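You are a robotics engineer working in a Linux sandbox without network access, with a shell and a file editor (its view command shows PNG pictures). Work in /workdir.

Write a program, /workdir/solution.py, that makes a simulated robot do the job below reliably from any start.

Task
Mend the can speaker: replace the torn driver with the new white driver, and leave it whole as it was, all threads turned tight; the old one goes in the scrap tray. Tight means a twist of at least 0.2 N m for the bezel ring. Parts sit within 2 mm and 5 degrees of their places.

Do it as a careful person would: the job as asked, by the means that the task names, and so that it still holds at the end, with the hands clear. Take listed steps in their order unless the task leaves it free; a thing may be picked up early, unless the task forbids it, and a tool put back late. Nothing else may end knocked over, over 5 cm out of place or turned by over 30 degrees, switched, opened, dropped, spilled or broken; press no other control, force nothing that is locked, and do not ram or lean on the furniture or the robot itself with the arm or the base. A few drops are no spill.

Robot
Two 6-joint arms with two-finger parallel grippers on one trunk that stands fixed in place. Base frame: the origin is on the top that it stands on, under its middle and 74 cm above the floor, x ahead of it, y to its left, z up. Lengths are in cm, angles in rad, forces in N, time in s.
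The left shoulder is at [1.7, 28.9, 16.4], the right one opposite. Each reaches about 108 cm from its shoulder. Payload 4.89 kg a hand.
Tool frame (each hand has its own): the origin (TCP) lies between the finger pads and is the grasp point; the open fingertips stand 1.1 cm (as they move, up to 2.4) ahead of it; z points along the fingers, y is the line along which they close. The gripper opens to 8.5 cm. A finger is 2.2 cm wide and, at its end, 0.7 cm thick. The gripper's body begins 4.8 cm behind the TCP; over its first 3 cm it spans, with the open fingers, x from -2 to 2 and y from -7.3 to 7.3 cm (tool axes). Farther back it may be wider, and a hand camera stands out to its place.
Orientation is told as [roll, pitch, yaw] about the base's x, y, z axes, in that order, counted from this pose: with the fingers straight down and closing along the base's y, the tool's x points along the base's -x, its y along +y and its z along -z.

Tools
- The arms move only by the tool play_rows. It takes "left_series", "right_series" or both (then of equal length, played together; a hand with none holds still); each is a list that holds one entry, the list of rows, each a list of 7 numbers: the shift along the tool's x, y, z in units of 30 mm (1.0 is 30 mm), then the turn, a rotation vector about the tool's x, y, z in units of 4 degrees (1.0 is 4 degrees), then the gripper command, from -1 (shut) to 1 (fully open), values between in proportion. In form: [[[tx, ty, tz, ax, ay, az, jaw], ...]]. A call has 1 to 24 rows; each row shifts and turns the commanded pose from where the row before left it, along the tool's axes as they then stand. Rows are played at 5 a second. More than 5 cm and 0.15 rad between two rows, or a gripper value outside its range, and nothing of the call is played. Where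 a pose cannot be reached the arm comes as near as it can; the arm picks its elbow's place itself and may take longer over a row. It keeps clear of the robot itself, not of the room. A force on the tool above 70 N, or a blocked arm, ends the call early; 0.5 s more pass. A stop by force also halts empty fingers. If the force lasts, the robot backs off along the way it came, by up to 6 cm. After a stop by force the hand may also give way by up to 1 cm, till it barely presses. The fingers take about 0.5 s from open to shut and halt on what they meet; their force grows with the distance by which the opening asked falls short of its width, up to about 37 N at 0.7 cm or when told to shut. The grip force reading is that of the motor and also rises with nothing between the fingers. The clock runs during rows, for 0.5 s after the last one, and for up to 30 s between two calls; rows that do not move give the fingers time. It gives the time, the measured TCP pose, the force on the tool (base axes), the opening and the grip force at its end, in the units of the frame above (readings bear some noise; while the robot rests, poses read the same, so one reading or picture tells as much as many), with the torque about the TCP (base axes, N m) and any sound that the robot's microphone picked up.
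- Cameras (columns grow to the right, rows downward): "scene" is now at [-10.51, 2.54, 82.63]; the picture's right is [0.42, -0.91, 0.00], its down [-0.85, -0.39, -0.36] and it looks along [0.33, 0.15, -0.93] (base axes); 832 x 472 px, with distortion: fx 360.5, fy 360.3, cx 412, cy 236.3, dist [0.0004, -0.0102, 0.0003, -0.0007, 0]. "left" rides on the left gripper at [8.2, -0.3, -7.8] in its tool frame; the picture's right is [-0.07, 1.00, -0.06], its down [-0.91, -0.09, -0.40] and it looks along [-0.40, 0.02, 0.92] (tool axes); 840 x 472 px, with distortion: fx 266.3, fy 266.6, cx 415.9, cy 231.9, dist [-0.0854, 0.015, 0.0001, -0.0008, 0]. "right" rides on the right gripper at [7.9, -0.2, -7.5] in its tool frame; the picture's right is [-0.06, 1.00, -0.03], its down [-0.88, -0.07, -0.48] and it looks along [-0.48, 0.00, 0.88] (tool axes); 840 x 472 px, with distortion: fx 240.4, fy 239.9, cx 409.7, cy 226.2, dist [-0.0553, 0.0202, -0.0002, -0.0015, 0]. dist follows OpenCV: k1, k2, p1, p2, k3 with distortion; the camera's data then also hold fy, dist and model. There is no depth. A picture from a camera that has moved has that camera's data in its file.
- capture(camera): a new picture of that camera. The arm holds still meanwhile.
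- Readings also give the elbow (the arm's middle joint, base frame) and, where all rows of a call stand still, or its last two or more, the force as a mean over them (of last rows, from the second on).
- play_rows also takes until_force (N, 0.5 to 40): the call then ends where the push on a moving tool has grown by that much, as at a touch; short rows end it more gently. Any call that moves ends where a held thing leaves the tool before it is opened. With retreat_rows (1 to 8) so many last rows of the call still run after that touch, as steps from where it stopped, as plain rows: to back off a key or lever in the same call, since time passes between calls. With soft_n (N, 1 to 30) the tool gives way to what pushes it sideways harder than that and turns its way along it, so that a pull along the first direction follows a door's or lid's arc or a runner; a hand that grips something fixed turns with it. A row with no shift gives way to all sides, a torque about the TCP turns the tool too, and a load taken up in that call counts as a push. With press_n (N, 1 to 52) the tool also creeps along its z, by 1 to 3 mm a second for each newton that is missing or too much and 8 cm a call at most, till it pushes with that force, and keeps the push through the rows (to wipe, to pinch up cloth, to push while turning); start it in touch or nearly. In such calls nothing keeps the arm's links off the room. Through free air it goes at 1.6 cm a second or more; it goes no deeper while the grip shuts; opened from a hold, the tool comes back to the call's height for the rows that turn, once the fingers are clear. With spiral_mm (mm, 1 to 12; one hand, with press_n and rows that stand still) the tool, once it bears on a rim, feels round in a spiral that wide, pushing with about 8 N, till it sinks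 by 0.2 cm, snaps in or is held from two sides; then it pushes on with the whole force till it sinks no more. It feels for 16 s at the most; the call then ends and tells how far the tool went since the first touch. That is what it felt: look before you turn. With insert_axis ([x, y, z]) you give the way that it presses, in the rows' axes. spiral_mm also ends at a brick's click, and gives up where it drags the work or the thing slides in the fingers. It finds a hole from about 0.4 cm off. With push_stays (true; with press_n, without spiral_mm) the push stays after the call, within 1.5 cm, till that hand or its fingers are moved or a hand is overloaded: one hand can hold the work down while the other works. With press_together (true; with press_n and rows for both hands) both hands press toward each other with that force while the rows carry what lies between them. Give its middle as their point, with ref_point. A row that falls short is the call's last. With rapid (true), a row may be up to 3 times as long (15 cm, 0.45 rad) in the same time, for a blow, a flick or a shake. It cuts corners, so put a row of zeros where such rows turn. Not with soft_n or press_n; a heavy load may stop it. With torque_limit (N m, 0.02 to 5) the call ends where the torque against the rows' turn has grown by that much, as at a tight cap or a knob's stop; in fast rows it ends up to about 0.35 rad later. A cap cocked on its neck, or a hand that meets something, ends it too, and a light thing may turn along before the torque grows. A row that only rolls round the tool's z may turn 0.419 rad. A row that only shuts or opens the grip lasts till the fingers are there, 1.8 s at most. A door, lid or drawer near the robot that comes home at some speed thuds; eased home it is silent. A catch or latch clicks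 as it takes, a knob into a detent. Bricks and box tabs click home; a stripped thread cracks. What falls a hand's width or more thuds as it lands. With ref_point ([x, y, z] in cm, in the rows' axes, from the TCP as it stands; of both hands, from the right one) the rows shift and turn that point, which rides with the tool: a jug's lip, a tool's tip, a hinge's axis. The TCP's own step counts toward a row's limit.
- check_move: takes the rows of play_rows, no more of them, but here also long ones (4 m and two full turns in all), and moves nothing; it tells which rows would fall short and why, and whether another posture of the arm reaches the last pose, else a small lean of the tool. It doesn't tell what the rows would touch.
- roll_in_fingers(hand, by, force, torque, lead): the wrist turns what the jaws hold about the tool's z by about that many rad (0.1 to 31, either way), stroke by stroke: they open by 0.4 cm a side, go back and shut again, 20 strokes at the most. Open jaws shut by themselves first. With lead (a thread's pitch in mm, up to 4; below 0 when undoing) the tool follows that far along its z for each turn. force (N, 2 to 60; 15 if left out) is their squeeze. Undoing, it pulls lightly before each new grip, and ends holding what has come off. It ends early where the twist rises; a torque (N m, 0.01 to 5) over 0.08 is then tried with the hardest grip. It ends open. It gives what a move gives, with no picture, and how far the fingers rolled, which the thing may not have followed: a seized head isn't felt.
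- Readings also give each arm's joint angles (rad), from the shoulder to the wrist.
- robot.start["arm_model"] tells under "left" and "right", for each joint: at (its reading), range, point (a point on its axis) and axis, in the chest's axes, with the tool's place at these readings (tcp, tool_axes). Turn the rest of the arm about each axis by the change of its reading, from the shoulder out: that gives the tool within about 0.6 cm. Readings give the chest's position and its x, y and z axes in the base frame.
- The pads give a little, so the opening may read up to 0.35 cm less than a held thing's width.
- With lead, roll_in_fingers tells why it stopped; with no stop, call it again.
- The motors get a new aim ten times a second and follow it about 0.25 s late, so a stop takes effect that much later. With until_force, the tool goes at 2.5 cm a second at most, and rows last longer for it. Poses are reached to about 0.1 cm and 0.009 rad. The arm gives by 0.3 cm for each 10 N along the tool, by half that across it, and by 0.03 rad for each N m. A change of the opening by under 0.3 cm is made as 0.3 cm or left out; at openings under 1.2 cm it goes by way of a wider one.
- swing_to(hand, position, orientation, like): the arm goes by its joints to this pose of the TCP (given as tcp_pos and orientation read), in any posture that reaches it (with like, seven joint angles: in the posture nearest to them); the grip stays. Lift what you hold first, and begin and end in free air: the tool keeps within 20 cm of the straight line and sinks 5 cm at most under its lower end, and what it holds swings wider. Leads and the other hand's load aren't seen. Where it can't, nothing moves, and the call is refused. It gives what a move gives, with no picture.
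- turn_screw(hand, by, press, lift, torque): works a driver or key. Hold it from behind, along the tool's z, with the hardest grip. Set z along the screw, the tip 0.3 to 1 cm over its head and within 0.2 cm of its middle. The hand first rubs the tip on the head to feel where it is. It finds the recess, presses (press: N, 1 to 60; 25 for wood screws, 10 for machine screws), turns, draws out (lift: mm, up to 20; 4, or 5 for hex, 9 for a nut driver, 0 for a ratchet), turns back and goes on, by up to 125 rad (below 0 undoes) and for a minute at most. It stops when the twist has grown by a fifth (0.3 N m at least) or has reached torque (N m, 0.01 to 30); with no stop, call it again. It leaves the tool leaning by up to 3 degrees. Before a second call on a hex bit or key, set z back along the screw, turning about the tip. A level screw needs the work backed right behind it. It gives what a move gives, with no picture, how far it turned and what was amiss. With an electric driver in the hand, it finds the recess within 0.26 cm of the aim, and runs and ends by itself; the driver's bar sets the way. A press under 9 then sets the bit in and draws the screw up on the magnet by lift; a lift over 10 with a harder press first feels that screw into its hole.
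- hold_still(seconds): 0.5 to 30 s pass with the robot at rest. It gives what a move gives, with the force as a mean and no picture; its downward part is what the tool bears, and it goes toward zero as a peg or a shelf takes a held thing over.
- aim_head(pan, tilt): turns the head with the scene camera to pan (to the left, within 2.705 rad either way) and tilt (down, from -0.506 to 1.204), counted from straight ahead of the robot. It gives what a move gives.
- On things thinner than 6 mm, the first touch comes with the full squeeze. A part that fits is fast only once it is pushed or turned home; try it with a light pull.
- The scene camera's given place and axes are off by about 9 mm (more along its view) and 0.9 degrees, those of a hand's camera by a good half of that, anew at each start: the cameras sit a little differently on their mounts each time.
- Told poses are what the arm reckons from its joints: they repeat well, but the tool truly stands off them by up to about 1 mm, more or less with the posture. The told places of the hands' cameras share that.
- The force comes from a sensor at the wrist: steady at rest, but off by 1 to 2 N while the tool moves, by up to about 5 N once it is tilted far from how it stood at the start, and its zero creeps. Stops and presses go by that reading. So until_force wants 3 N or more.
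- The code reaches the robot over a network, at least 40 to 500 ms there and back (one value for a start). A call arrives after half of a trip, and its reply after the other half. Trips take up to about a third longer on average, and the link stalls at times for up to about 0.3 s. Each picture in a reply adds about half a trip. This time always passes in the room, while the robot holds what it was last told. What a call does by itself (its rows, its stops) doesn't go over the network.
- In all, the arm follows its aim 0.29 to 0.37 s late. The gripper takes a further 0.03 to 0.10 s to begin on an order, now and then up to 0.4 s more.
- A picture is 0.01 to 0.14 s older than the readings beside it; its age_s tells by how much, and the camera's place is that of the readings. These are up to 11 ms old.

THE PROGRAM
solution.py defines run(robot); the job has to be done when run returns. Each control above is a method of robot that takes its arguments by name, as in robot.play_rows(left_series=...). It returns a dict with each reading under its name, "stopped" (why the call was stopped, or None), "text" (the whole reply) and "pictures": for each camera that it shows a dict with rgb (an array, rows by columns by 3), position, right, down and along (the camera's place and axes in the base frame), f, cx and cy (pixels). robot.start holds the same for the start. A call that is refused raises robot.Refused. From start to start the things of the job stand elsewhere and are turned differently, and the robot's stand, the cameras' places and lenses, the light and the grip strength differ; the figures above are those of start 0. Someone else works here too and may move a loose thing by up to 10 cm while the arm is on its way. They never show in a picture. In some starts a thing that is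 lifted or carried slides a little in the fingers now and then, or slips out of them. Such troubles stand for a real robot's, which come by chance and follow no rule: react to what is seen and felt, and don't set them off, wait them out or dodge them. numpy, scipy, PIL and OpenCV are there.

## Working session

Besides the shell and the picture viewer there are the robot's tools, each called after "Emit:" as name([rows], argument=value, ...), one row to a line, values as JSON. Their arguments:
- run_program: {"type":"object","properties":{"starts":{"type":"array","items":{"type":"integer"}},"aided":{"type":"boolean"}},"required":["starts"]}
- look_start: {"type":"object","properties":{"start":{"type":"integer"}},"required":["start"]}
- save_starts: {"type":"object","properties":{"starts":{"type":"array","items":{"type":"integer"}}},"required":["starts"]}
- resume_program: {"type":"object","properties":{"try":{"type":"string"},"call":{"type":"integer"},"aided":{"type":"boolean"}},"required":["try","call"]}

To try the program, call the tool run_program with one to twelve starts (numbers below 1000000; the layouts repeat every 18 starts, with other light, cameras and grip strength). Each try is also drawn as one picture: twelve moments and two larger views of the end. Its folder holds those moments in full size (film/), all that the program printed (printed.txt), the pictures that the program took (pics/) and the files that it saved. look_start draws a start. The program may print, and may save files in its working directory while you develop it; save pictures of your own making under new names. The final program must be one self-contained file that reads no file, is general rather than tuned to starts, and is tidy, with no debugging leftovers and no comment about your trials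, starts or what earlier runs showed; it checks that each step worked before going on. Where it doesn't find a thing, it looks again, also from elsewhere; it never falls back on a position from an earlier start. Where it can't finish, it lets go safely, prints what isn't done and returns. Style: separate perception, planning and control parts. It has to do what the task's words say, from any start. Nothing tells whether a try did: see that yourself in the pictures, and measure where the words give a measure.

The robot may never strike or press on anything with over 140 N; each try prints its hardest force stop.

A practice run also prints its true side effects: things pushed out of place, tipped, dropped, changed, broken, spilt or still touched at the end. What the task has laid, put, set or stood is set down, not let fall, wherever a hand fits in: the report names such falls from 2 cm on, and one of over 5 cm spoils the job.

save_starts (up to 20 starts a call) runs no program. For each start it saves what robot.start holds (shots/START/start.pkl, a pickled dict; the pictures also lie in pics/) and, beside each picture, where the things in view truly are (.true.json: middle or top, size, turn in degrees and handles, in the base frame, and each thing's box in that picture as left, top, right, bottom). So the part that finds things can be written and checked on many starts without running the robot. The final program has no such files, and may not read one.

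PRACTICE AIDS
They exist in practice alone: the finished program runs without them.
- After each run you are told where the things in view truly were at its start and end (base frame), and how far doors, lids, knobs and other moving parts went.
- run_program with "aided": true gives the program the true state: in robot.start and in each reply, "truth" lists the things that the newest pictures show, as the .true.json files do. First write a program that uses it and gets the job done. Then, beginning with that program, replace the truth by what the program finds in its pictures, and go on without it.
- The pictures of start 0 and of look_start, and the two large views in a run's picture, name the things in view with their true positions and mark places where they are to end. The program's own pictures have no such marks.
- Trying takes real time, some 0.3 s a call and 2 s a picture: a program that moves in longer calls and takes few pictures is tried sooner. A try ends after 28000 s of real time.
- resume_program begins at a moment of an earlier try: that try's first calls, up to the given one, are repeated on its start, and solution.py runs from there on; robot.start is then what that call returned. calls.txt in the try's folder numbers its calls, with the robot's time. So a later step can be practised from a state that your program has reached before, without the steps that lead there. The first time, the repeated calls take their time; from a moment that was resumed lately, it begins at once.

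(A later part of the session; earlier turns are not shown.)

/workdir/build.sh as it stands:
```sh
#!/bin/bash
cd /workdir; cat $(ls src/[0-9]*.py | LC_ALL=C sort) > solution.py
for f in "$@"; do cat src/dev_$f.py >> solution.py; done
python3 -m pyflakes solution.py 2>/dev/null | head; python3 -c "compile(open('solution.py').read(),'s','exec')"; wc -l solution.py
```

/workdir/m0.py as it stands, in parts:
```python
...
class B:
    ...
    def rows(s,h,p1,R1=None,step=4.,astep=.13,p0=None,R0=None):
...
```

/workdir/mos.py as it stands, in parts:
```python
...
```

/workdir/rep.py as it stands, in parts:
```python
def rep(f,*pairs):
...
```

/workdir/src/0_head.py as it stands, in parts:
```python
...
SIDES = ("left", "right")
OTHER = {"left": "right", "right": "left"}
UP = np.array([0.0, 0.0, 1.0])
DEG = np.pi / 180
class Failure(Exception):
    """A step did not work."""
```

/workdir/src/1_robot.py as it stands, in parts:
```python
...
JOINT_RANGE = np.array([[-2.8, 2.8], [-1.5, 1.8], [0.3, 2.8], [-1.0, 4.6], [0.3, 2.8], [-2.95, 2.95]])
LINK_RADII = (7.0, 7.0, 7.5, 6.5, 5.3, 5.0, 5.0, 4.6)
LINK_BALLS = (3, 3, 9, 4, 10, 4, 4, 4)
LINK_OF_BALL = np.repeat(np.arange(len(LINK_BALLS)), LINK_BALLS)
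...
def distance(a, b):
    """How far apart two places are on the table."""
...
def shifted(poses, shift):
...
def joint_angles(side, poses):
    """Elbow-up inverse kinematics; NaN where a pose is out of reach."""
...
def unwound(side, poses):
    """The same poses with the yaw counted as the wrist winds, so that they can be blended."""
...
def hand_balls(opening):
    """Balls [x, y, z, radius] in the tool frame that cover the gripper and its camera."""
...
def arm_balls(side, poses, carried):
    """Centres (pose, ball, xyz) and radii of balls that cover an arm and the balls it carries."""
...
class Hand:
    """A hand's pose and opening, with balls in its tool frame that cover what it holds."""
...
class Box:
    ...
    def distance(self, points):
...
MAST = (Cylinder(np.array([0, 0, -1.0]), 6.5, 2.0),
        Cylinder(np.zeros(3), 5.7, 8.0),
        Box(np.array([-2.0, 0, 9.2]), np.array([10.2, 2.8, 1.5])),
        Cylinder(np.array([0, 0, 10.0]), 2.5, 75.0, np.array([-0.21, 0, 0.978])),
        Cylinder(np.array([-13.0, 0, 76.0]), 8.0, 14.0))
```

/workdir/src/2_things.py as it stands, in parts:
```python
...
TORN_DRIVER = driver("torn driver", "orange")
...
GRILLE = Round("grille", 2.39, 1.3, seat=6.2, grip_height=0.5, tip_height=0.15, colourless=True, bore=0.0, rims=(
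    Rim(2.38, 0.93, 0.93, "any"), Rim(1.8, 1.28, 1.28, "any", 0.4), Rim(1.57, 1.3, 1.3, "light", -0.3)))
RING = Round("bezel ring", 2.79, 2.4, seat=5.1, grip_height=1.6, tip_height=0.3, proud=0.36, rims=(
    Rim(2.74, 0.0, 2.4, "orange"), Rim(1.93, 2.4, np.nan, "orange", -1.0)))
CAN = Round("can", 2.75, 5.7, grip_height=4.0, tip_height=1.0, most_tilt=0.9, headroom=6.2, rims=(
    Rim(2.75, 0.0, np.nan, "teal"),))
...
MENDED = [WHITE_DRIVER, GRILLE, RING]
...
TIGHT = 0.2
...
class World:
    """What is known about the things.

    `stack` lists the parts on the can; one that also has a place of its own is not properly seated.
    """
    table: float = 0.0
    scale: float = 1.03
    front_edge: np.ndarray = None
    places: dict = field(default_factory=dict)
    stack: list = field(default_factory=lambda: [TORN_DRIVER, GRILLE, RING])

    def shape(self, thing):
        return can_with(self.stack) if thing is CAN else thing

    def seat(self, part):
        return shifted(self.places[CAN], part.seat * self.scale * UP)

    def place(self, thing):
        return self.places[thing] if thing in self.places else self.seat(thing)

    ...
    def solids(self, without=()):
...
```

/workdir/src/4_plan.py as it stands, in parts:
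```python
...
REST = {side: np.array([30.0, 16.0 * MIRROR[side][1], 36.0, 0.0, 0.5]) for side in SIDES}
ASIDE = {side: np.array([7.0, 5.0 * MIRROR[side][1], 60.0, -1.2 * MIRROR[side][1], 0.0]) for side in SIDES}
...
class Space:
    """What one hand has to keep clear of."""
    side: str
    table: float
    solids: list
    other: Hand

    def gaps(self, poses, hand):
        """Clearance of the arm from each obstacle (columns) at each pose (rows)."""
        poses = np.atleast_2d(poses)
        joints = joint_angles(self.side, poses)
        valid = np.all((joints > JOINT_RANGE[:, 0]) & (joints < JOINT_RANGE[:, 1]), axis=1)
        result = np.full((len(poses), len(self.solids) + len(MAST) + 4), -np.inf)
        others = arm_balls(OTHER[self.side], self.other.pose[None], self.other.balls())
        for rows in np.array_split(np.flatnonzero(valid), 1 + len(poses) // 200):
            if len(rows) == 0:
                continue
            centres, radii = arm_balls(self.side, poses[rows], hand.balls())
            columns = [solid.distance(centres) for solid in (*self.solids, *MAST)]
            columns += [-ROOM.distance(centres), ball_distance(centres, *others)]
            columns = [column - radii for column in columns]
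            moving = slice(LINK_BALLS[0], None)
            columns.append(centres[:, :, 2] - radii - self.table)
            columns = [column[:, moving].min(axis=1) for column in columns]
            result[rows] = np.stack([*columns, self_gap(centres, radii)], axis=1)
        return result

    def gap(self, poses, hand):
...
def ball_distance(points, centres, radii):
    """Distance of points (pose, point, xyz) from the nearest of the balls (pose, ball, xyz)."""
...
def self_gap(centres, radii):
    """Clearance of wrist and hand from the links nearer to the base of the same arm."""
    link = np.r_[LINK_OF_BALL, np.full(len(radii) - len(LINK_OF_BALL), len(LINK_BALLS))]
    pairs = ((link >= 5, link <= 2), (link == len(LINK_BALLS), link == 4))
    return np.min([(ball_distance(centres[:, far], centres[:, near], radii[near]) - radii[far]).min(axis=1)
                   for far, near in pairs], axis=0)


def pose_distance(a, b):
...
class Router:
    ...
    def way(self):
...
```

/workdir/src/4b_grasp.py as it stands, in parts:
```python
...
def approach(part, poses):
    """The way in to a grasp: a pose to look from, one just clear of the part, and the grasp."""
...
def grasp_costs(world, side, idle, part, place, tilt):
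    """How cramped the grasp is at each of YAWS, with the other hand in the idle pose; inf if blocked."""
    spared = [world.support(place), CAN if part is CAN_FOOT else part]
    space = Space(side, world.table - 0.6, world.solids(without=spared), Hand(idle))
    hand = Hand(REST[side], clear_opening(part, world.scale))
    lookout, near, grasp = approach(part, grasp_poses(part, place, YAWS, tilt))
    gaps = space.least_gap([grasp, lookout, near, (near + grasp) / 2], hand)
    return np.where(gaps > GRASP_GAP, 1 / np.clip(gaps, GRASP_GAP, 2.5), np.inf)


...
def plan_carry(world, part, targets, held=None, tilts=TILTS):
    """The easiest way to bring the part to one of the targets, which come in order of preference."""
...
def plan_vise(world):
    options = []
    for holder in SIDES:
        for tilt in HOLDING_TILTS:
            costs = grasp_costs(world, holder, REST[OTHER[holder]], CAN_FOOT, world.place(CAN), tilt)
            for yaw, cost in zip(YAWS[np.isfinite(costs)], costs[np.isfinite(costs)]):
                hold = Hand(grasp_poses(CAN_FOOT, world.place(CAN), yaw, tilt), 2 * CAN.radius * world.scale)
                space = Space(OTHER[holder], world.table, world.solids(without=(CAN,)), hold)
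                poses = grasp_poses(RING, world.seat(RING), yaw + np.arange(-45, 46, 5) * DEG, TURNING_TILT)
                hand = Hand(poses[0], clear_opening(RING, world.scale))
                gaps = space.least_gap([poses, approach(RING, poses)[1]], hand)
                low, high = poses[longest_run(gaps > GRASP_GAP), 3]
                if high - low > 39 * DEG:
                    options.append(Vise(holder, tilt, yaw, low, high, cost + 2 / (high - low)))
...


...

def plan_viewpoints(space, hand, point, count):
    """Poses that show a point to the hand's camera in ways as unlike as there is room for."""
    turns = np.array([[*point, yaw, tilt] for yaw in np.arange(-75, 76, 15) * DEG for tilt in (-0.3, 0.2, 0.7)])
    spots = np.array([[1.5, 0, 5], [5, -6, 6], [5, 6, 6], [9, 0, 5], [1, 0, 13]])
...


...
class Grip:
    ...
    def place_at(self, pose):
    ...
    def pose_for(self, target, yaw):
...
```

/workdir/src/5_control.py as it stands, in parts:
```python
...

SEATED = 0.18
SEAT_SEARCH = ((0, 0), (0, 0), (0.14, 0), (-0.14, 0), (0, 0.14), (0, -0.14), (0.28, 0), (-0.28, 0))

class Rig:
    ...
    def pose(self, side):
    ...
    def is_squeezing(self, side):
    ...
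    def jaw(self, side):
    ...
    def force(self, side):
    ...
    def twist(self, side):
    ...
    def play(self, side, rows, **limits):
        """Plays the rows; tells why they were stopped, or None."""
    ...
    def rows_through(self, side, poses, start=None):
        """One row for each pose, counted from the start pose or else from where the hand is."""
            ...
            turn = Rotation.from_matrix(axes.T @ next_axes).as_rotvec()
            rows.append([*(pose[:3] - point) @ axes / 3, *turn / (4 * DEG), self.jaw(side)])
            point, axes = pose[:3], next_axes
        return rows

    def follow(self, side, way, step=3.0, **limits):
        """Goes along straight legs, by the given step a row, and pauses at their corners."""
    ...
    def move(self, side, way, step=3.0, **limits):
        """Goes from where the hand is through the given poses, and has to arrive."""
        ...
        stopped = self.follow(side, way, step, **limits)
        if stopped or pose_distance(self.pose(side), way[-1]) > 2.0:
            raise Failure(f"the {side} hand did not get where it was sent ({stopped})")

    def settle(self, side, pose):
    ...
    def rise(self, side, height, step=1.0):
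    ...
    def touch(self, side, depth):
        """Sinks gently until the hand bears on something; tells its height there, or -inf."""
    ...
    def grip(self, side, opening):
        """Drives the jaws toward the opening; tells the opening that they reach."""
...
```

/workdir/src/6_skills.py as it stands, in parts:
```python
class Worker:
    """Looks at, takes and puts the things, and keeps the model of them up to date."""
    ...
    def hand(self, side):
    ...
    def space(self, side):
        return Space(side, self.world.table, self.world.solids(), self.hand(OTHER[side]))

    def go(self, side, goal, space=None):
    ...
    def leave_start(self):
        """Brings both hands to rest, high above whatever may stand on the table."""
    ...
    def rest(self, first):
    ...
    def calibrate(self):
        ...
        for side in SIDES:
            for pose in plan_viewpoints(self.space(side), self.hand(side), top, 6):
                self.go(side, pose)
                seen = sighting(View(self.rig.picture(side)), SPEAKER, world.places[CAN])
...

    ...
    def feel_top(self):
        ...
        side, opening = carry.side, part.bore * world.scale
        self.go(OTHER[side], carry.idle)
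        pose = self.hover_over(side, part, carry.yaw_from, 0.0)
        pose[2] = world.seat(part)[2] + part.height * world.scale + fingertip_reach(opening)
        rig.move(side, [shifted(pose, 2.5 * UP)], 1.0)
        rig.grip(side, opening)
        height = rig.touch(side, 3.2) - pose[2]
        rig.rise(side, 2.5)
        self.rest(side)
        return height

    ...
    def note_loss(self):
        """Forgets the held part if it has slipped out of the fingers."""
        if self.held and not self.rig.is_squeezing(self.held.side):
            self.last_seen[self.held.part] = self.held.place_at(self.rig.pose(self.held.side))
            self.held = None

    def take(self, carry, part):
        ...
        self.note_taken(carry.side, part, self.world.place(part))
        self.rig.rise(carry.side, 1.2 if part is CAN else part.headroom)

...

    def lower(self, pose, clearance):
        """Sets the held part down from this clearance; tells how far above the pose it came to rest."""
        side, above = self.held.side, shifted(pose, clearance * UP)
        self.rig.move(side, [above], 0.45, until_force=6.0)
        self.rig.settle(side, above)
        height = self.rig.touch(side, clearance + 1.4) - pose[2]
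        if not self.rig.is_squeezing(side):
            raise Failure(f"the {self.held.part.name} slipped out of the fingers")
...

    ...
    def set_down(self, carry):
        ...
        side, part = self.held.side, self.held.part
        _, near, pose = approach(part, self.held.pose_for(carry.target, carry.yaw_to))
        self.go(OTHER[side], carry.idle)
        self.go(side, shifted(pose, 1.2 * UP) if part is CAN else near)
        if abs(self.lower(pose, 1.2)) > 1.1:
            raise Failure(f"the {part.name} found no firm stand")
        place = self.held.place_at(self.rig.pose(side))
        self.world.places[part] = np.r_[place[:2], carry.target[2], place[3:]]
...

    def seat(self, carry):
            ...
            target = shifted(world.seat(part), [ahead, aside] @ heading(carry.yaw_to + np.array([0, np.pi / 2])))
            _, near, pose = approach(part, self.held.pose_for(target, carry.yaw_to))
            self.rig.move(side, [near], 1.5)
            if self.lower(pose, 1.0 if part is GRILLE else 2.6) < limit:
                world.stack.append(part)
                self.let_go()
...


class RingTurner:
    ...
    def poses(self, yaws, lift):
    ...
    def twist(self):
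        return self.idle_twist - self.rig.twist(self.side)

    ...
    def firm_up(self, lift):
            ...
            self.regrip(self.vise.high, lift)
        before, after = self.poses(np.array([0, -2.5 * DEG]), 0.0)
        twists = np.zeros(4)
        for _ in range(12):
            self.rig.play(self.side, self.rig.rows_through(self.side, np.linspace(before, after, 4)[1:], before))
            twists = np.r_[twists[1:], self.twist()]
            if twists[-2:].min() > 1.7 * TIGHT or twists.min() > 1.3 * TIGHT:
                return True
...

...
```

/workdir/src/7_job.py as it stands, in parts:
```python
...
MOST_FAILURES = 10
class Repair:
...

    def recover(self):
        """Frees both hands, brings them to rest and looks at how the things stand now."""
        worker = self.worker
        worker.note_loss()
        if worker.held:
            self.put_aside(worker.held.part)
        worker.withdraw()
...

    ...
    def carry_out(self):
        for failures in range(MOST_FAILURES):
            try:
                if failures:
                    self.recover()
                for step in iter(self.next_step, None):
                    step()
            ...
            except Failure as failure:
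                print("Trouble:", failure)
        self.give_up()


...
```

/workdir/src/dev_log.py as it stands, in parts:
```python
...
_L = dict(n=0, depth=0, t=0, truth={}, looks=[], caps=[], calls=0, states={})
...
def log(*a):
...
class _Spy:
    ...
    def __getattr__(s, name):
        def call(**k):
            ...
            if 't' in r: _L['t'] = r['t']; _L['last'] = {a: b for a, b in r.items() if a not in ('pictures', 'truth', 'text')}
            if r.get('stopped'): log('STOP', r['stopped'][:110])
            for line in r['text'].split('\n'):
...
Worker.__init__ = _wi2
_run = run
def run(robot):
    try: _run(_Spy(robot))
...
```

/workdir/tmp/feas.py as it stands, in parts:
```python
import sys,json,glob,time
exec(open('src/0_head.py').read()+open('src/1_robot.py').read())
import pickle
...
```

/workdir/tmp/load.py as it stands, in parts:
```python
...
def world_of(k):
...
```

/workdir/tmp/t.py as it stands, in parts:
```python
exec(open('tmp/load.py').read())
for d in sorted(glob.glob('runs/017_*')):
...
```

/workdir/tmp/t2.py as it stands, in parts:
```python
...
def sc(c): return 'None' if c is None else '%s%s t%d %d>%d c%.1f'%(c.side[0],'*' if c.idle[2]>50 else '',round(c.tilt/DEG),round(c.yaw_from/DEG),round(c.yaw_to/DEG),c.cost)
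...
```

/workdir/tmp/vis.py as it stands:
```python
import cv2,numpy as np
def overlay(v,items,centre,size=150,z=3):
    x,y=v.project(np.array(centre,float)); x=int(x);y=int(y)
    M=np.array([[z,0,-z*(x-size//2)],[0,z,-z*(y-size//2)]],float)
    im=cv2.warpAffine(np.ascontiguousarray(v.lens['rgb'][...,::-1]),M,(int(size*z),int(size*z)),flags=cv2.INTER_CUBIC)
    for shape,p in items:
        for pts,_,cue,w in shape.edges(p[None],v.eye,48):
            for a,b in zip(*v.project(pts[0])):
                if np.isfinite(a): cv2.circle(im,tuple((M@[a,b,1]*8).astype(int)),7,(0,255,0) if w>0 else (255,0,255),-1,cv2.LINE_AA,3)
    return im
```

```bash
cd /workdir && cat > tmp/orc.py <<'E'
exec(open('tmp/load.py').read())
import re
from collections import Counter
O=pickle.load(open('runs/022_start0/oracle.pkl','rb'))
print(Counter((re.search(r'\(row \d+: ([^;]*)',o[3]) or [0,o[3][:30]])[1] for o in O))
hb=hand_balls(8.5)
LK=np.r_[LINK_OF_BALL,np.where(hb[:,0]>5,10,np.where(hb[:,2]<-6,8,9))]
names='base sh upper elbow fore w1 w2 w3 body fing cam'.split()
def feats(side,P):
    c,r=arm_balls(side,P,hb); oc,orr=arm_balls(OTHER[side],REST[OTHER[side]][None],hb); F={}
    obs={n:m.distance(c)-r for n,m in zip('plate post bar tube head'.split(),MAST)}
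    for j in range(11):
        obs['o.'+names[j]]=ball_distance(c,oc[:,LK==j],orr[LK==j])-r
        if j<=4: obs['s.'+names[j]]=ball_distance(c,c[:,LK==j],r[LK==j])-r
    for n,d in obs.items():
        for i in range(2,11):
            if n[:2]=='s.' and i<names.index(n[2:])+3: continue
            F[names[i],n]=d[:,LK==i].min(1)
    return F
ok=[feats(s,P) for s,P,e,t in O if len(P)]; K=list(ok[0])
OK=np.vstack([np.array([f[k] for k in K]).T for f in ok])
Es=[o for o in O if o[2] is not None]
E=np.vstack([np.array([f[k] for k in K]).T for f in (feats(s,e[None]) for s,P,e,t in Es)])
lo=OK.min(0); left=np.ones(len(E),bool)
while left.any():
    hit=(E<lo+.5)&left[:,None]&(lo<9); b=hit.sum(0).argmax()
    if hit[:,b].sum()==0: break
    print(K[b],'ok min %.2f'%lo[b],'n',hit[:,b].sum(),np.percentile(E[hit[:,b],b],[0,50,100])); left&=~hit[:,b]
print('left',left.sum(),len(E))
for i in np.flatnonzero(left)[:25]:
    print(Es[i][0][0],[(K[j],round(float(E[i,j]),1)) for j in np.argsort(E[i])[:3]])
E
python3 tmp/orc.py
```

```text
Counter({'the arm would meet the other arm': 204, 'every row is in reach': 121, "the arm would meet the robot's body": 95})
('w3', 'o.body') ok min -0.51 n 44 [-2.01 -0.34 -0.07]
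('fing', 'o.upper') ok min 0.00 n 27 [-1.63 -0.29  0.34]
('w2', 'tube') ok min -1.23 n 21 [-3.01 -2.6  -0.75]
('fing', 's.sh') ok min 1.08 n 19 [0.09 1.09 1.57]
('w3', 'o.w3') ok min 0.59 n 19 [-0.45  0.48  1.07]
('w3', 'o.cam') ok min -1.02 n 15 [-1.37 -0.87 -0.61]
('fing', 'tube') ok min -0.72 n 11 [-1.09 -0.74 -0.25]
('w2', 'o.upper') ok min 1.00 n 8 [-1.56 -0.46  1.36]
('w2', 'o.body') ok min 0.08 n 6 [-0.76 -0.05  0.45]
('fing', 'post') ok min -1.73 n 3 [-1.58 -1.39 -1.36]
('w3', 'tube') ok min -0.57 n 3 [-1.89 -1.88 -1.53]
('cam', 'o.sh') ok min 0.25 n 3 [-0.01  0.33  0.61]
('cam', 'o.upper') ok min -2.25 n 3 [-4.67 -4.19 -1.83]
('fing', 's.upper') ok min -0.27 n 3 [-0.2  -0.11  0.18]
('fore', 'o.cam') ok min 2.65 n 3 [2.19 2.93 3.02]
('upper', 'tube') ok min 1.18 n 2 [-0.9  -0.24  0.43]
('fore', 's.base') ok min 2.17 n 2 [2.21 2.28 2.34]
('cam', 's.sh') ok min 0.60 n 2 [-0.    0.38  0.76]
('body', 'post') ok min -0.17 n 1 [-0.12 -0.12 -0.12]
('cam', 'bar') ok min 1.38 n 1 [0.88 0.88 0.88]
('body', 'o.base') ok min 7.68 n 1 [8.01 8.01 8.01]
('body', 's.base') ok min 2.85 n 1 [2.77 2.77 2.77]
('body', 'o.sh') ok min 1.20 n 1 [1.43 1.43 1.43]
('body', 'o.upper') ok min -1.37 n 1 [-1.38 -1.38 -1.38]
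('cam', 's.upper') ok min -0.09 n 1 [-0.23 -0.23 -0.23]
('w2', 'o.w1') ok min 7.60 n 1 [7.61 7.61 7.61]
('w2', 'o.w2') ok min 4.36 n 1 [4.67 4.67 4.67]
('fore', 'o.fing') ok min 2.96 n 1 [2.58 2.58 2.58]
left 95 299
r [(('fing', 's.upper'), 0.3), (('fing', 's.sh'), 2.1), (('body', 's.upper'), 3.7)]
r [(('w3', 'o.fing'), -0.8), (('w3', 'o.cam'), 0.7), (('w2', 'o.fing'), 1.6)]
r [(('w3', 'o.cam'), 0.6), (('w3', 'o.body'), 2.1), (('w2', 'o.cam'), 2.2)]
r [(('cam', 'o.upper'), -0.3), (('cam', 'o.sh'), 1.9), (('fing', 'o.upper'), 2.7)]
r [(('fing', 's.upper'), 0.5), (('fing', 's.sh'), 1.7), (('body', 's.upper'), 2.0)]
r [(('w3', 'o.fing'), -0.5), (('w3', 'o.body'), 0.4), (('body', 'o.fing'), 0.8)]
r [(('w3', 'o.cam'), 0.4), (('w3', 'o.body'), 1.3), (('w3', 'o.fing'), 1.9)]
l [(('w3', 'o.fing'), -0.8), (('w3', 'o.body'), 0.3), (('body', 'o.fing'), 0.9)]
r [(('cam', 'o.upper'), -0.1), (('fing', 'o.upper'), 0.9), (('body', 'o.upper'), 1.2)]
l [(('w3', 'o.fing'), -0.1), (('w2', 'o.fing'), 0.9), (('w3', 'o.body'), 3.4)]
r [(('fing', 's.upper'), 0.4), (('cam', 's.upper'), 0.9), (('cam', 's.sh'), 1.1)]
l [(('fing', 's.upper'), 2.0), (('fing', 's.sh'), 2.9), (('cam', 's.upper'), 7.2)]
l [(('w1', 'o.fing'), 1.6), (('w1', 'o.body'), 2.6), (('w3', 'o.cam'), 3.7)]
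r [(('w3', 'o.fing'), -0.1), (('w3', 'o.body'), 0.4), (('w2', 'o.fing'), 1.6)]
r [(('w3', 'o.body'), 0.6), (('w3', 'o.fing'), 1.0), (('w2', 'o.body'), 1.9)]
r [(('cam', 'tube'), -0.5), (('body', 'tube'), 5.9), (('fing', 'bar'), 6.2)]
l [(('w3', 'o.body'), 0.5), (('w3', 'o.fing'), 1.3), (('w2', 'o.body'), 1.4)]
l [(('fing', 's.upper'), 0.8), (('fing', 's.sh'), 2.6), (('body', 's.upper'), 2.8)]
l [(('fing', 'bar'), -0.5), (('fing', 'post'), -0.4), (('cam', 'tube'), 1.5)]
l [(('fing', 's.upper'), 0.8), (('fing', 's.sh'), 1.9), (('body', 's.upper'), 5.3)]
l [(('fing', 's.upper'), 1.7), (('fing', 's.sh'), 2.2), (('fing', 's.base'), 4.5)]
l [(('fing', 'o.upper'), 1.1), (('body', 'o.upper'), 1.9), (('fing', 'o.sh'), 3.7)]
l [(('w3', 'o.fing'), 0.4), (('w3', 'o.body'), 1.0), (('body', 'o.fing'), 2.8)]
l [(('w3', 'o.cam'), -0.2), (('w2', 'o.cam'), 2.1), (('w3', 'o.fing'), 3.3)]
r [(('cam', 'o.upper'), -0.4), (('fing', 'o.upper'), 1.0), (('cam', 'o.sh'), 1.4)]
```

```bash
cd /workdir && python3 - <<'E'
s=open('tmp/orc.py').read().split("lo=OK.min")[0]; exec(s)
m=E.min(1); print(np.percentile(m,[50,75,90,95,99]))
for i in np.argsort(-m)[:28]:
    print(Es[i][0][0],'O' if 'other arm' in Es[i][3] else 'B',*['%s-%s %.1f'%(*K[j],E[i,j]) for j in np.argsort(E[i])[:3]],joint_angles(Es[i][0],Es[i][2][None])[0,2:5])
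for p in ([15.05,-12.23,12.74,3.14,1.05],[6.77,-13.15,9.7,3.41,1.1],[13.36,28.29,5.04,0,0]):
    if p[3]==0: REST['left']=ASIDE['left']
    f=feats('right',np.array([p])); print(*['%s-%s %.1f'%(*k,f[k][0]) for k in sorted(f,key=lambda k:f[k][0])[:5]])
for k in [('fore','s.base'),('w1','s.base'),('w1','s.sh'),('w1','s.upper'),('fore','s.sh'),('w2','s.base'),('w2','s.sh'),('upper','tube'),('elbow','tube'),('fore','tube'),('w1','bar'),('w2','bar')]:
    print(k,'okmin %.1f'%OK[:,K.index(k)].min(),end='; ')
E
```

```text
Counter({'the arm would meet the other arm': 204, 'every row is in reach': 121, "the arm would meet the robot's body": 95})
[-0.32  0.29  1.01  1.56  1.99]
r O w3-o.w3 2.6 w3-o.w2 3.2 w2-o.w3 4.0 [1.37 0.97 1.59]
r B fing-s.upper 2.6 fing-s.sh 2.6 w3-s.fore 7.5 [2.27 1.08 1.43]
l B cam-s.sh 2.2 fing-s.upper 2.3 cam-s.upper 2.8 [2.52 1.54 1.71]
l B fing-s.upper 2.0 fing-s.sh 2.8 w3-s.fore 7.4 [2.32 1.21 1.35]
l B fing-s.upper 2.0 fing-s.sh 2.9 cam-s.upper 7.2 [2.32 1.21 1.4 ]
l B fing-s.sh 1.9 fing-s.upper 2.5 fing-s.base 4.9 [2.28 1.04 1.56]
r B fing-s.upper 1.9 fing-s.sh 2.3 body-s.upper 7.2 [2.29 1.11 1.39]
r O w3-o.body 1.8 w2-o.body 2.8 w3-o.fing 2.9 [1.62 1.11 1.58]
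l B fing-s.upper 1.7 fing-s.sh 2.2 fing-s.base 4.5 [2.25 1.01 1.75]
l O w3-o.body 1.7 w2-o.body 1.8 w3-o.w3 2.4 [1.54 1.07 1.66]
r O w1-o.fing 1.7 fore-o.fing 2.6 fing-o.upper 3.6 [1.7  2.   1.45]
l B fing-s.upper 1.7 fing-s.sh 1.9 body-s.sh 7.0 [2.31 1.18 1.46]
r B fing-s.upper 1.7 fing-s.sh 2.3 cam-s.upper 4.0 [2.43 1.35 1.51]
l O w3-o.cam 1.6 w3-o.body 2.1 w3-o.fing 2.6 [1.59 1.05 1.6 ]
l O w1-o.fing 1.6 w1-o.body 2.6 w3-o.cam 3.7 [1.64 1.96 1.59]
r O w1-o.cam 1.6 fore-o.cam 3.0 w1-o.body 3.1 [1.44 1.84 1.54]
l B fing-s.sh 1.4 fing-s.upper 1.5 cam-s.upper 4.7 [2.37 1.21 1.51]
r O w3-o.body 1.4 w2-o.body 2.3 w3-o.fing 2.3 [1.6  1.1  1.55]
l O w3-o.body 1.4 w3-o.fing 1.4 w3-o.w3 1.9 [1.58 1.22 1.49]
r O w3-o.w3 1.4 w3-o.body 1.7 w3-o.cam 1.8 [1.48 1.07 1.77]
r O w1-o.cam 1.3 fore-o.cam 2.9 w1-o.body 3.4 [1.44 1.79 1.59]
r B fing-s.upper 1.3 fing-s.sh 1.5 body-s.upper 6.6 [2.28 1.06 1.36]
l O w3-o.w3 1.3 w3-o.body 2.5 w3-o.w2 3.0 [1.47 1.06 1.75]
l O w3-o.body 1.2 w3-o.fing 1.8 w2-o.body 2.3 [1.61 1.18 1.45]
r O w3-o.body 1.2 w3-o.w3 1.4 w3-o.fing 2.5 [1.53 1.04 1.62]
r B fing-s.upper 1.2 fing-s.sh 1.5 body-s.upper 2.8 [2.45 1.24 1.02]
r O w3-o.cam 1.1 w2-o.cam 3.0 w3-o.body 3.7 [1.55 1.   1.71]
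l O fing-o.upper 1.1 body-o.upper 1.9 fing-o.sh 3.7 [1.7  2.07 1.65]
w3-s.fore 3.6 body-s.fore 3.7 w2-s.upper 4.6 fing-bar 4.6 body-bar 5.0
w2-s.upper 2.3 fing-post 2.9 w3-s.fore 3.2 body-s.fore 3.4 fing-bar 3.8
fing-o.base 2.0 body-o.base 2.3 cam-o.sh 3.8 w3-o.base 4.4 upper-tube 4.8
('fore', 's.base') okmin 2.2; ('w1', 's.base') okmin 2.4; ('w1', 's.sh') okmin 3.1; ('w1', 's.upper') okmin 2.4; ('fore', 's.sh') okmin 3.5; ('w2', 's.base') okmin 6.4; ('w2', 's.sh') okmin 1.2; ('upper', 'tube') okmin 1.2; ('elbow', 'tube') okmin 4.5; ('fore', 'tube') okmin 9.9; ('w1', 'bar') okmin 1.0; ('w2', 'bar') okmin -2.2; 
```

```bash
cd /workdir && cat > src/dev_probe.py <<'E'
import pickle, re
np.set_printoptions(precision=2, suppress=True, linewidth=200)
def run(robot):
    w = Worker(robot); rig = w.rig; w.leave_start(); side = 'right'
    w.go('left', ASIDE['left']); rig.grip(side, 4.8)
    def push(a, b):
        a, b = np.array(a, float), np.array(b, float)
        try: w.go(side, shifted(a, 8 * UP)); rig.move(side, [a])
        except Failure as e: print('fail', a, rig.pose(side)); return
        P = np.linspace(a, b, 25); rows = rig.rows_through(side, P[1:])
        m = re.search(r'row (\d+)', robot.check_move(right_series=[np.array(rows).tolist()])['text'])
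        s = rig.play(side, rows); p = rig.pose(side)
        print(b, 'check', P[int(m.group(1))][:3] if m else None, 'real', p[:3], (s or '')[:40], rig.force(side), w.space(side).gaps(p, w.hand(side))[0, [0, 1, 2, 3, 6, 8]])
        rig.follow(side, [p, a]); rig.follow(side, [rig.pose(side), a])
    for x, y in ((13.4, 28.3), (13.4, 27), (16, 28.3), (19, 28.3), (9, 26), (13.4, 24), (22, 33)):
        push([x, y, 9, 0, 0], [x, y, 2.6, 0, 0])
    push([13.4, 24, 7, 0, 0], [13.4, 31, 7, 0, 0])
    push([8, 22, 7, 0, 0], [8, 29, 7, 0, 0])
    push([8, 22, 3, 0, 0], [8, 29, 3, 0, 0])
    push([10, 20, 3, 1.5, 0], [10, 29, 3, 1.5, 0])
    push([10, -20, 3.5, 0, 0], [10, -29, 3.5, 0, 0])
    push([14, -20, 3.5, 0, 0], [14, -31, 3.5, 0, 0])
    push([14, 0, 4, 0, 0], [7, 0, 4, 0, 0])
    push([3, 18, 4, 0, 0], [3, 9, 4, 0, 0])
E
./build.sh probe
```

```text
1600 solution.py
```

Emit:
run_program(starts=[107], aided=true)

```text
start 107: the program ran to its end; ended at 173 s after 97 calls; force stops 0; side effects: none; picture: runs/023_start107/film.png
truly, at the start (base frame, cm): can speaker middle [24.0, 5.0, 2.3], turned -117.0 degrees; white driver middle [27.3, 11.0, 0.7], turned 72.0 degrees; domed grille middle [24.0, 5.0, 6.6], turned -117.0 degrees; bezel ring middle [24.0, 5.0, 6.0], turned -44.0 degrees; scrap top [15.8, -9.4, -0.3], turned -89.0 degrees; leaflet middle [44.9, 3.9, 11.9], turned -106.0 degrees
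truly, at the end (base frame, cm): can speaker middle [24.0, 5.0, 2.3], turned -117.0 degrees; scrap top [15.8, -9.4, -0.3], turned -89.0 degrees; spares board middle [21.3, 30.0, -0.3], turned -81.0 degrees; scrap tray middle [15.8, -9.4, 0.3], turned -89.0 degrees; leaflet middle [44.9, 3.9, 11.9], turned -106.0 degrees
[13.4 28.3  2.6  0.   0. ] check None real [13.34 28.28  5.09]  [ 1.  -0.3  0.5] [20.52 19.88 18.33  4.81  2.83 11.97]
[13.4 27.   2.6  0.   0. ] check None real [13.4  27.01  2.5 ]  [ 0.1 -0.2  0.1] [18.76 17.63 15.53  4.65  3.71 12.01]
[16.  28.3  2.6  0.   0. ] check None real [15.99 28.32  2.64]  [0.4 0.3 0.7] [21.23 19.17 16.83  4.32  4.52 11.99]
[19.  28.3  2.6  0.   0. ] check None real [19.01 28.29  2.59]  [ 0.2 -0.4  0.1] [22.95 20.25 17.5   4.8   5.75 12.  ]
[ 9.  26.   2.6  0.   0. ] check None real [ 9.04 26.1   2.58]  [0.2 0.  0.3] [16.1  15.6  14.86  4.92  2.5  12.  ]
[13.4 24.   2.6  0.   0. ] check None real [13.39 23.99  2.52]  [ 0.2 -0.8  0.3] [16.31 15.91 13.83  6.23  6.18 12.01]
[22.  33.   2.6  0.   0. ] check None real [21.93 32.97  2.5 ]  [ 0.3 -0.5  0.4] [24.95 20.47 20.36  3.48  2.98 11.96]
[13.4 31.   7.   0.   0. ] check None real [13.41 29.8   7.03]  [ 0.5 -0.2  0.4] [22.51 21.55 20.79  4.54  1.93 11.95]
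[ 8. 29.  7.  0.  0.] check None real [ 7.99 26.74  7.03]  [ 0.1 -0.8  0.1] [18.   16.58 17.54  6.3   1.94 11.96]
[ 8. 29.  3.  0.  0.] check None real [ 8.03 26.68  3.  ]  [ 1.4 -0.7 -0.4] [16.39 15.82 15.51  4.73  1.68 11.99]
[10.  29.   3.   1.5  0. ] check [10. 29.  3.] real [ 9.92 28.54  3.06]  [ 0.4 -0.5 -0.5] [17.33 15.11 15.47  3.74  1.34 11.99]
[ 10.  -29.    3.5   0.    0. ] check [ 10.   -20.38   3.5 ] real [  9.97 -20.05   5.46]  [ 0.7 -0.2  0. ] [12.57 11.3  10.81 14.05 31.58  0.33]
[ 14.  -31.    3.5   0.    0. ] check [ 14.   -20.46   3.5 ] real [ 13.93 -20.     4.49]  [-0.4 -0.1  0.2] [14.35 13.53 11.76 16.34 33.24  0.12]
[7. 0. 4. 0. 0.] check None real [10.61  0.03  3.98]  [ 0.4 -0.8  0.3] [ 3.65  3.12  0.34 -1.65 24.86 12.06]
[3. 9. 4. 0. 0.] check [ 3.   15.38  4.  ] real [ 2.95 15.97  3.92]  [0.7 0.5 0.3] [ 6.07  4.55  6.39 -1.28  9.24 12.04]
```

```bash
cd /workdir && cat > src/dev_probe.py <<'E'
np.set_printoptions(precision=2, suppress=True, linewidth=200)
def run(robot):
    w = Worker(robot); rig = w.rig; side = 'right'; rig.asked_opening[side] = 0
    for d in (-3, 1, 2, -3, 1):
        p = rig.pose(side); s = rig.follow(side, [p, shifted(p, d * UP)], 0.5); print(d, s, rig.pose(side), [k for k in rig.readings if not k.startswith(('left_', 'right_'))])
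E
./build.sh probe
python3 - <<'E'
s=open('tmp/orc.py').read().split("lo=OK.min")[0]; exec(s)
for k in [('w3','s.fore'),('body','s.fore'),('cam','s.fore'),('fing','s.fore'),('w2','s.upper'),('w3','s.upper'),('body','s.upper')]:
    print(k,np.percentile(OK[:,K.index(k)],[0,1,10,50]))
E
```

```text
1581 solution.py
Counter({'the arm would meet the other arm': 204, 'every row is in reach': 121, "the arm would meet the robot's body": 95})
('w3', 's.fore') [2.55 5.86 7.02 7.41]
('body', 's.fore') [ 4.74  7.56 10.38 11.87]
('cam', 's.fore') [ 1.17  4.8   9.81 14.77]
('fing', 's.fore') [ 8.95 13.37 16.3  17.29]
('w2', 's.upper') [-0.26  7.05 16.7  24.09]
('w3', 's.upper') [ 4.87 10.23 21.57 30.7 ]
('body', 's.upper') [ 0.15  4.75 16.16 26.73]
```

Emit:
resume_program(try="runs/018_start103", call=160)

```text
start 103: the program ran to its end; ended at 329 s after 5 calls; force stops 0; side effects: cs torn is still touched; picture: runs/024_start103/film.png
truly, at the start (base frame, cm): can speaker middle [2.9, 11.5, 3.0], turned 112.0 degrees; white driver middle [1.3, -20.4, 2.1], turned 155.0 degrees; domed grille middle [2.9, 11.5, 7.4], turned 112.0 degrees; bezel ring middle [2.9, 11.5, 6.8], turned -125.0 degrees; scrap top [13.5, 28.1, 0.2], turned 93.0 degrees
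truly, at the end (base frame, cm): can speaker middle [15.0, 7.9, 3.0], turned 118.0 degrees; white driver middle [1.3, -20.4, 2.1], turned 155.0 degrees; domed grille middle [16.9, 16.0, 0.6], turned 118.0 degrees; bezel ring middle [23.0, 4.1, 1.2], turned -174.0 degrees; torn driver middle [13.3, 28.3, 3.2], turned 123.0 degrees; scrap top [13.5, 28.1, 0.2], turned 93.0 degrees; scrap tray middle [13.5, 28.1, 0.8], turned 93.0 degrees; leaflet middle [-15.7, 8.7, 12.2], turned 93.0 degrees
-3 None [13.35 28.28  5.06  0.   -0.  ] ['stopped', 'text', 't', "right joints allow a turn about the tool's z of", 'chest position', 'chest axes', 'head pan, tilt', 'pictures', 'arm_model', 'right hand out of reach, approached as far as the arm can']
1 None [13.36 28.29  6.06  0.   -0.  ] ['stopped', 'text', 't', "right joints allow a turn about the tool's z of", 'chest position', 'chest axes', 'head pan, tilt', 'pictures', 'arm_model', 'right hand out of reach, approached as far as the arm can']
2 None [13.3  28.3   8.06  0.   -0.  ] ['stopped', 'text', 't', "right joints allow a turn about the tool's z of", 'chest position', 'chest axes', 'head pan, tilt', 'pictures', 'arm_model', 'right hand out of reach, approached as far as the arm can']
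-3 None [13.33 28.27  5.01  0.   -0.  ] ['stopped', 'text', 't', "right joints allow a turn about the tool's z of", 'chest position', 'chest axes', 'head pan, tilt', 'pictures', 'arm_model', 'right hand out of reach, approached as far as the arm can']
1 None [13.31 28.3   6.05  0.   -0.  ] ['stopped', 'text', 't', "right joints allow a turn about the tool's z of", 'chest position', 'chest axes', 'head pan, tilt', 'pictures', 'arm_model', 'right hand out of reach, approached as far as the arm can']
```

```bash
cd /workdir && cat tmp/t2.py; python3 - <<'E'
from rep import rep
rep('src/0_head.py','''    """A step did not work."""
''','''    """A step did not work."""


class Blocked(Failure):
    """A hand could not go on from this pose."""

    def __init__(self, side, pose, reason):
        super().__init__(f"the {side} hand was held up ({reason})")
        self.side, self.pose = side, pose
''')
rep('src/1_robot.py','LINK_RADII = (7.0, 7.0,','LINK_RADII = (9.4, 7.0,')
rep('src/2_things.py','''    stack: list = field(default_factory=lambda: [TORN_DRIVER, GRILLE, RING])
''','''    stack: list = field(default_factory=lambda: [TORN_DRIVER, GRILLE, RING])
    snags: list = field(default_factory=list)
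''','''is not properly seated.
''','''is not properly seated.
    `snags` are the occasions on which a hand was held up by something that the model lacks.
''')
rep('src/4_plan.py',
'''    other: Hand

''','''    other: Hand
    snags: list

''',
'len(self.solids) + len(MAST) + 4)','len(self.solids) + len(MAST) + 5)',
'''            result[rows] = np.stack([*columns, self_gap(centres, radii)], axis=1)
        return result
''','''            result[rows] = np.stack([*columns, self_gap(centres, radii), self.snag_gap(poses[rows])], axis=1)
        return result

    def snag_gap(self, poses):
        gap = np.full(len(poses), 100.0)
        for snag in self.snags:
            if snag.side == self.side:
                gap = np.minimum(gap, pose_distance(unwound(self.side, poses), snag.pose) - 3.5)
        return gap
''',
'''    """Clearance of wrist and hand from the links nearer to the base of the same arm."""
    link = np.r_[LINK_OF_BALL, np.full(len(radii) - len(LINK_OF_BALL), len(LINK_BALLS))]
    pairs = ((link >= 5, link <= 2), (link == len(LINK_BALLS), link == 4))
    return np.min([(ball_distance(centres[:, far], centres[:, near], radii[near]) - radii[far]).min(axis=1)
                   for far, near in pairs], axis=0)
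''','''    """Clearance of wrist and hand from their own arm, beyond the margins that the robot itself keeps."""
    link = np.r_[LINK_OF_BALL, np.full(len(radii) - len(LINK_OF_BALL), len(LINK_BALLS))]
    hand = link == len(LINK_BALLS)
    pairs = ((link >= 5, link <= 2, 0.0), (hand, (link == 1) | (link == 2), 2.1), (hand, link == 4, 4.0))
    return np.min([(ball_distance(centres[:, far], centres[:, near], radii[near] + margin) - radii[far]).min(axis=1)
                   for far, near, margin in pairs], axis=0)
''')
rep('src/4b_grasp.py',
'world.solids(without=spared), Hand(idle))','world.solids(without=spared), Hand(idle), world.snags)',
'world.solids(without=(CAN,)), hold)','world.solids(without=(CAN,)), hold, world.snags)',
'''def plan_viewpoints(space, hand, point, count):
    """Poses that show a point to the hand's camera in ways as unlike as there is room for."""
''','''def plan_viewpoints(space, hand, point, count):
    """Poses that show a point to the hand's camera in ways as unlike as there is room for."""
''')
rep('src/5_control.py',
'''        if stopped or pose_distance(self.pose(side), way[-1]) > 2.0:
            raise Failure(f"the {side} hand did not get where it was sent ({stopped})")
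''','''        if stopped or pose_distance(self.pose(side), way[-1]) > 1.0:
            raise Blocked(side, self.pose(side), stopped or "it fell short")
''',
'''            rows.append([*(pose[:3] - point) @ axes / 3, *turn / (4 * DEG), self.jaw(side)])
''','''            parts = 1 + int(np.linalg.norm(turn) / 0.145)
            rows += parts * [[*(pose[:3] - point) @ axes / (3 * parts), *turn / (4 * DEG * parts), self.jaw(side)]]
''')
rep('src/6_skills.py',
'self.world.solids(), self.hand(OTHER[side]))','self.world.solids(), self.hand(OTHER[side]), self.world.snags)',
'''            for pose in plan_viewpoints(self.space(side), self.hand(side), top, 6):
''','''            self.go(OTHER[side], ASIDE[OTHER[side]])
            for pose in plan_viewpoints(self.space(side), self.hand(side), top, 6):
''',
'return self.idle_twist - self.rig.twist(self.side)','return self.rig.twist(self.side) - self.idle_twist',
'''        before, after = self.poses(np.array([0, -2.5 * DEG]), 0.0)
        twists = np.zeros(4)
        for _ in range(12):
''','''        before, after = self.poses(np.array([0, -2 * DEG]), 0.0)
        twists = np.zeros(6)
        for _ in range(15):
''',
'if twists[-2:].min() > 1.7 * TIGHT or twists.min() > 1.3 * TIGHT:','if twists[-1] > 2.3 * TIGHT or twists[-2:].min() > 1.7 * TIGHT or twists.min() > 1.25 * TIGHT:',
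'''        """Forgets the held part if it has slipped out of the fingers."""
        if self.held and not self.rig.is_squeezing(self.held.side):
            self.last_seen[self.held.part] = self.held.place_at(self.rig.pose(self.held.side))
            self.held = None
''','''        """Forgets the held part if it has slipped out of the fingers; tells whether it has."""
        lost = self.held is not None and not self.rig.is_squeezing(self.held.side)
        if lost:
            self.last_seen[self.held.part] = self.held.place_at(self.rig.pose(self.held.side))
            self.held = None
        return lost
''',
'self.rig.rise(carry.side, 1.2 if part is CAN else part.headroom)','self.rig.rise(carry.side, CAN_LIFT if part is CAN else part.headroom)',
'''        """Sets the held part down from this clearance; tells how far above the pose it came to rest."""
        side, above = self.held.side, shifted(pose, clearance * UP)
        self.rig.move(side, [above], 0.45, until_force=6.0)
        self.rig.settle(side, above)
        height = self.rig.touch(side, clearance + 1.4) - pose[2]
''','''        """Sets the held part down from above the pose; tells how far above it the part came to rest."""
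        side = self.held.side
        clearance = self.rig.pose(side)[2] - pose[2]
        self.rig.settle(side, shifted(pose, clearance * UP))
        height = self.rig.touch(side, clearance + 1.4) - pose[2]
''',
'def lower(self, pose, clearance):','def lower(self, pose):',
'''        _, near, pose = approach(part, self.held.pose_for(carry.target, carry.yaw_to))
        self.go(OTHER[side], carry.idle)
        self.go(side, shifted(pose, 1.2 * UP) if part is CAN else near)
        if abs(self.lower(pose, 1.2)) > 1.1:
            raise Failure(f"the {part.name} found no firm stand")
''','''        self.go(OTHER[side], carry.idle)
        pose = self.held.pose_for(carry.target, carry.yaw_to)
        self.go(side, shifted(pose, (CAN_LIFT if part is CAN else part.headroom) * UP))
        height = self.lower(pose)
        if not -1.2 < height < (CAN_LIFT + 0.3 if part is CAN else 1.2):
            pose = self.rig.pose(side)
            self.rig.rise(side, 1.5)
            raise Blocked(side, pose, f"the {part.name} found no firm stand")
''',
'''            _, near, pose = approach(part, self.held.pose_for(target, carry.yaw_to))
            self.rig.move(side, [near], 1.5)
            if self.lower(pose, 1.0 if part is GRILLE else 2.6) < limit:
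''','''            _, near, pose = approach(part, self.held.pose_for(target, carry.yaw_to))
            self.rig.move(side, [near, shifted(pose, part.height * UP)], 1.0)
            if self.lower(pose) < limit:
''')
rep('src/5_control.py','SEATED = 0.18\n','SEATED, CAN_LIFT = 0.18, 1.7\n')
rep('src/7_job.py',
'''    def recover(self):
''','''    def recover(self, failure):
''',
'''        worker.note_loss()
        if worker.held:
            self.put_aside''','''        if not worker.note_loss():
            self.world.snags = [*self.world.snags, failure] if isinstance(failure, Blocked) else []
        if worker.held:
            self.put_aside''',
'''        for failures in range(MOST_FAILURES):
            try:
                if failures:
                    self.recover()
''','''        failures = []
        while len(failures) < MOST_FAILURES:
            try:
                if failures:
                    self.recover(failures[-1])
''',
'''                print("Trouble:", failure)
''','''                print("Trouble:", failure)
                failures.append(failure)
''')
rep('src/dev_log.py',
"            if r.get('stopped'): log(","""            if _L['calls'] > 900: raise RuntimeError('too many calls')
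            for a in r:
                if 'out of reach' in a: log('SHORT', a[:5], r[a])
            if r.get('stopped'): log(""",
"_run = run\n","MOST_FAILURES = 4\n_run = run\n")
E
./build.sh log; python3 tmp/t2.py
```

```text
exec(open('tmp/load.py').read())
def sc(c): return 'None' if c is None else '%s%s t%d %d>%d c%.1f'%(c.side[0],'*' if c.idle[2]>50 else '',round(c.tilt/DEG),round(c.yaw_from/DEG),round(c.yaw_to/DEG),c.cost)
def sv(v): return 'None' if v is None else '%s t%d y%d [%d] c%.1f'%(v.holder[0],round(v.tilt/DEG),round(v.yaw/DEG),round((v.high-v.low)/DEG),v.cost)
print(Space('left',0,[],Hand(REST['right'])).gaps(ASIDE['left'],Hand(REST['left'])),joint_angles('left',ASIDE['left'][None]))
for k in range(18):
    w=world_of(k); t=time.time(); w.places.pop(BRASS_DRIVER,None)
    c=plan_work_spot(w); s='move '+sc(c)
    if c: s+=str(c.target[:2]); w=w.moved(CAN,c.target)
    v=plan_vise(w)
    T=truth(k).get('leaflet'); L=w.places[LEAFLET]
    if T: s+=' leaf %.1f %.1f'%((L[:3]-T['centre'])@heading(L[3])-7.15*L[4]+T['size'][1]/2,(L[3]/DEG-90-T['yaw']+180)%360-180)
    print(k,world_of(k).places[CAN][:2],s,'vise',sv(v),'| torn',sc(plan_carry(replace(w,stack=[TORN_DRIVER]),TORN_DRIVER,tray_spots(w))),'| white',sc(plan_carry(replace(w,stack=[]),WHITE_DRIVER,[w.seat(WHITE_DRIVER)])),'%.1f'%(time.time()-t))
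1700 solution.pyTraceback (most recent call last):
  File "/workdir/tmp/t2.py", line 4, in <module>
    print(Space('left',0,[],Hand(REST['right'])).gaps(ASIDE['left'],Hand(REST['left'])),joint_angles('left',ASIDE['left'][None]))
          ~~~~~^^^^^^^^^^^^^^^^^^^^^^^^^^^^^^^^^
TypeError: Space.__init__() missing 1 required positional argument: 'snags'
```

```bash
cd /workdir && sed -i 's/way\[-1\]) > 1.0:/way[-1]) > 1.5:/' src/5_control.py && sed -i '/^print(Space/d; /^    T=truth/d; /^    if T: s+=/d' tmp/t2.py && cat >> tmp/t2.py <<'E'
    w0=world_of(k); n=[]
    for side in SIDES:
        sp=Space(side,w0.table,w0.solids(),Hand(ASIDE[OTHER[side]]),[]); n.append(len(plan_viewpoints(sp,Hand(REST[side]),w0.places[CAN][:3]+7.7*UP,12)))
    print('      views',n,'feel',*[sc(plan_carry(replace(w,stack=MENDED[:i+1]),p,[w.seat(p)],tilts=np.zeros(1))) for i,p in enumerate(MENDED) if i!=1])
E
python3 tmp/t2.py
```

```text
0 [12.6 -0.5] move l t0 20>30 c1.3[17.  0.] vise l t63 y15 [90] c1.9 | torn r* t0 0>0 c1.7 | white l* t-12 -120>-120 c3.1 12.5
      views [12, 12] feel None l t0 0>0 c0.8
1 [12.3 -4.3] move l t0 5>15 c1.0[17. -4.] vise l t63 y70 [80] c2.1 | torn r t0 15>15 c1.0 | white l* t24 -30>-30 c3.3 13.7
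      views [12, 12] feel None l t0 0>0 c0.8
2 [17.2  3. ] move l t0 50>50 c0.9[19.  4.] vise r t63 y-45 [80] c2.1 | torn l t0 0>0 c0.8 | white r t0 0>0 c0.8 2.6
      views [12, 12] feel r t0 0>0 c0.8 l t0 0>0 c0.8
3 [20.5 15.4] move None vise l t58 y45 [70] c2.3 | torn r t0 15>15 c0.9 | white r t0 -5>-5 c0.8 0.7
      views [12, 12] feel r t0 -5>-5 c0.8 r t0 10>10 c0.8
4 [10.4  9.7] move r t0 15>15 c0.8[19. 10.] vise l t63 y25 [90] c1.9 | torn r* t0 0>0 c1.5 | white l* t0 0>0 c1.8 20.6
      views [12, 12] feel l* t0 0>0 c1.8 r t0 0>0 c0.8
5 [13.1  2.5] move r t0 -15>-25 c1.0[17.  2.] vise l t63 y30 [90] c1.8 | torn r* t0 0>0 c1.5 | white r t0 70>70 c1.0 6.7
      views [12, 12] feel r t0 70>70 c1.0 r t0 0>0 c0.8
6 [10.3  5.4] move l t0 -115>-115 c1.6[17.  4.] vise r t63 y-65 [90] c1.9 | torn r t0 10>10 c0.9 | white l* t0 0>0 c1.9 7.4
      views [12, 12] feel l* t0 0>0 c1.9 l t0 0>0 c0.8
7 [21.1  5.4] move None vise l t63 y65 [90] c1.9 | torn l t0 0>0 c0.8 | white r* t0 0>0 c1.5 0.7
      views [12, 12] feel r* t0 0>0 c1.5 l t0 0>0 c0.8
8 [9.5 8.7] move r t0 20>20 c1.1[21.  4.] vise l t63 y55 [80] c2.1 | torn l t0 -10>-10 c0.9 | white l t0 25>25 c0.9 6.2
      views [12, 12] feel l t0 25>25 c0.9 l t0 0>0 c0.8
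9 [ 9.7 -7.3] move l t0 90>85 c1.7[17.  4.] vise l t63 y60 [50] c2.9 | torn l* t0 0>0 c1.5 | white l t0 40>40 c1.0 11.2
      views [12, 12] feel l t0 45>45 c1.2 l t0 0>0 c0.8
10 [19.1  3.4] move None vise r t63 y-70 [90] c1.9 | torn r t0 -5>-5 c1.0 | white l t0 45>45 c0.9 1.6
      views [12, 12] feel l t0 45>45 c0.9 l t0 0>0 c0.8
11 [ 17.  -12.8] move l t0 0>0 c0.8[21. -6.] vise l t63 y60 [90] c1.9 | torn l* t0 20>20 c1.7 | white l t0 30>30 c1.5 14.3
      views [12, 12] feel l t0 25>25 c1.5 l t0 0>0 c0.8
12 [13.9  3.3] move l t0 -20>-20 c0.9[17.  4.] vise r t58 y-75 [50] c3.2 | torn l t0 0>0 c1.1 | white r t0 0>0 c0.8 5.3
      views [12, 12] feel r t0 0>0 c0.8 l t0 0>0 c0.8
13 [ 2.9 11.5] move r t12 20>25 c2.1[15.  8.] vise l t63 y50 [90] c1.8 | torn r* t0 -10>-10 c1.8 | white l* t12 0>0 c2.4 23.5
      views [11, 12] feel None r t0 0>0 c0.8
14 [10.4  1.4] move l t12 15>15 c2.2[17.  2.] vise r t63 y-65 [90] c1.8 | torn r* t12 125>125 c3.1 | white l* t0 -205>-205 c2.8 52.5
      views [12, 5] feel l* t0 -205>-205 c2.8 l t0 0>0 c0.8
15 [  8.6 -12.6] move l t0 0>0 c1.1[21.  2.] vise l t63 y70 [80] c2.7 | torn l* t0 5>5 c1.5 | white l t0 40>40 c1.0 17.6
      views [12, 12] feel l t0 40>40 c1.2 l t0 0>0 c0.8
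16 [13.9 -3.5] move l t0 15>15 c0.8[15. -6.] vise r t63 y-40 [90] c1.8 | torn r t0 10>10 c0.9 | white l* t12 -20>-20 c2.4 5.5
      views [12, 12] feel None l t0 0>0 c0.8
17 [24.  5.] move None vise r t63 y-80 [90] c1.8 | torn l t0 0>0 c0.8 | white l t0 45>45 c0.9 0.6
      views [12, 12] feel l t0 50>50 c0.9 l t0 0>0 c0.8
```

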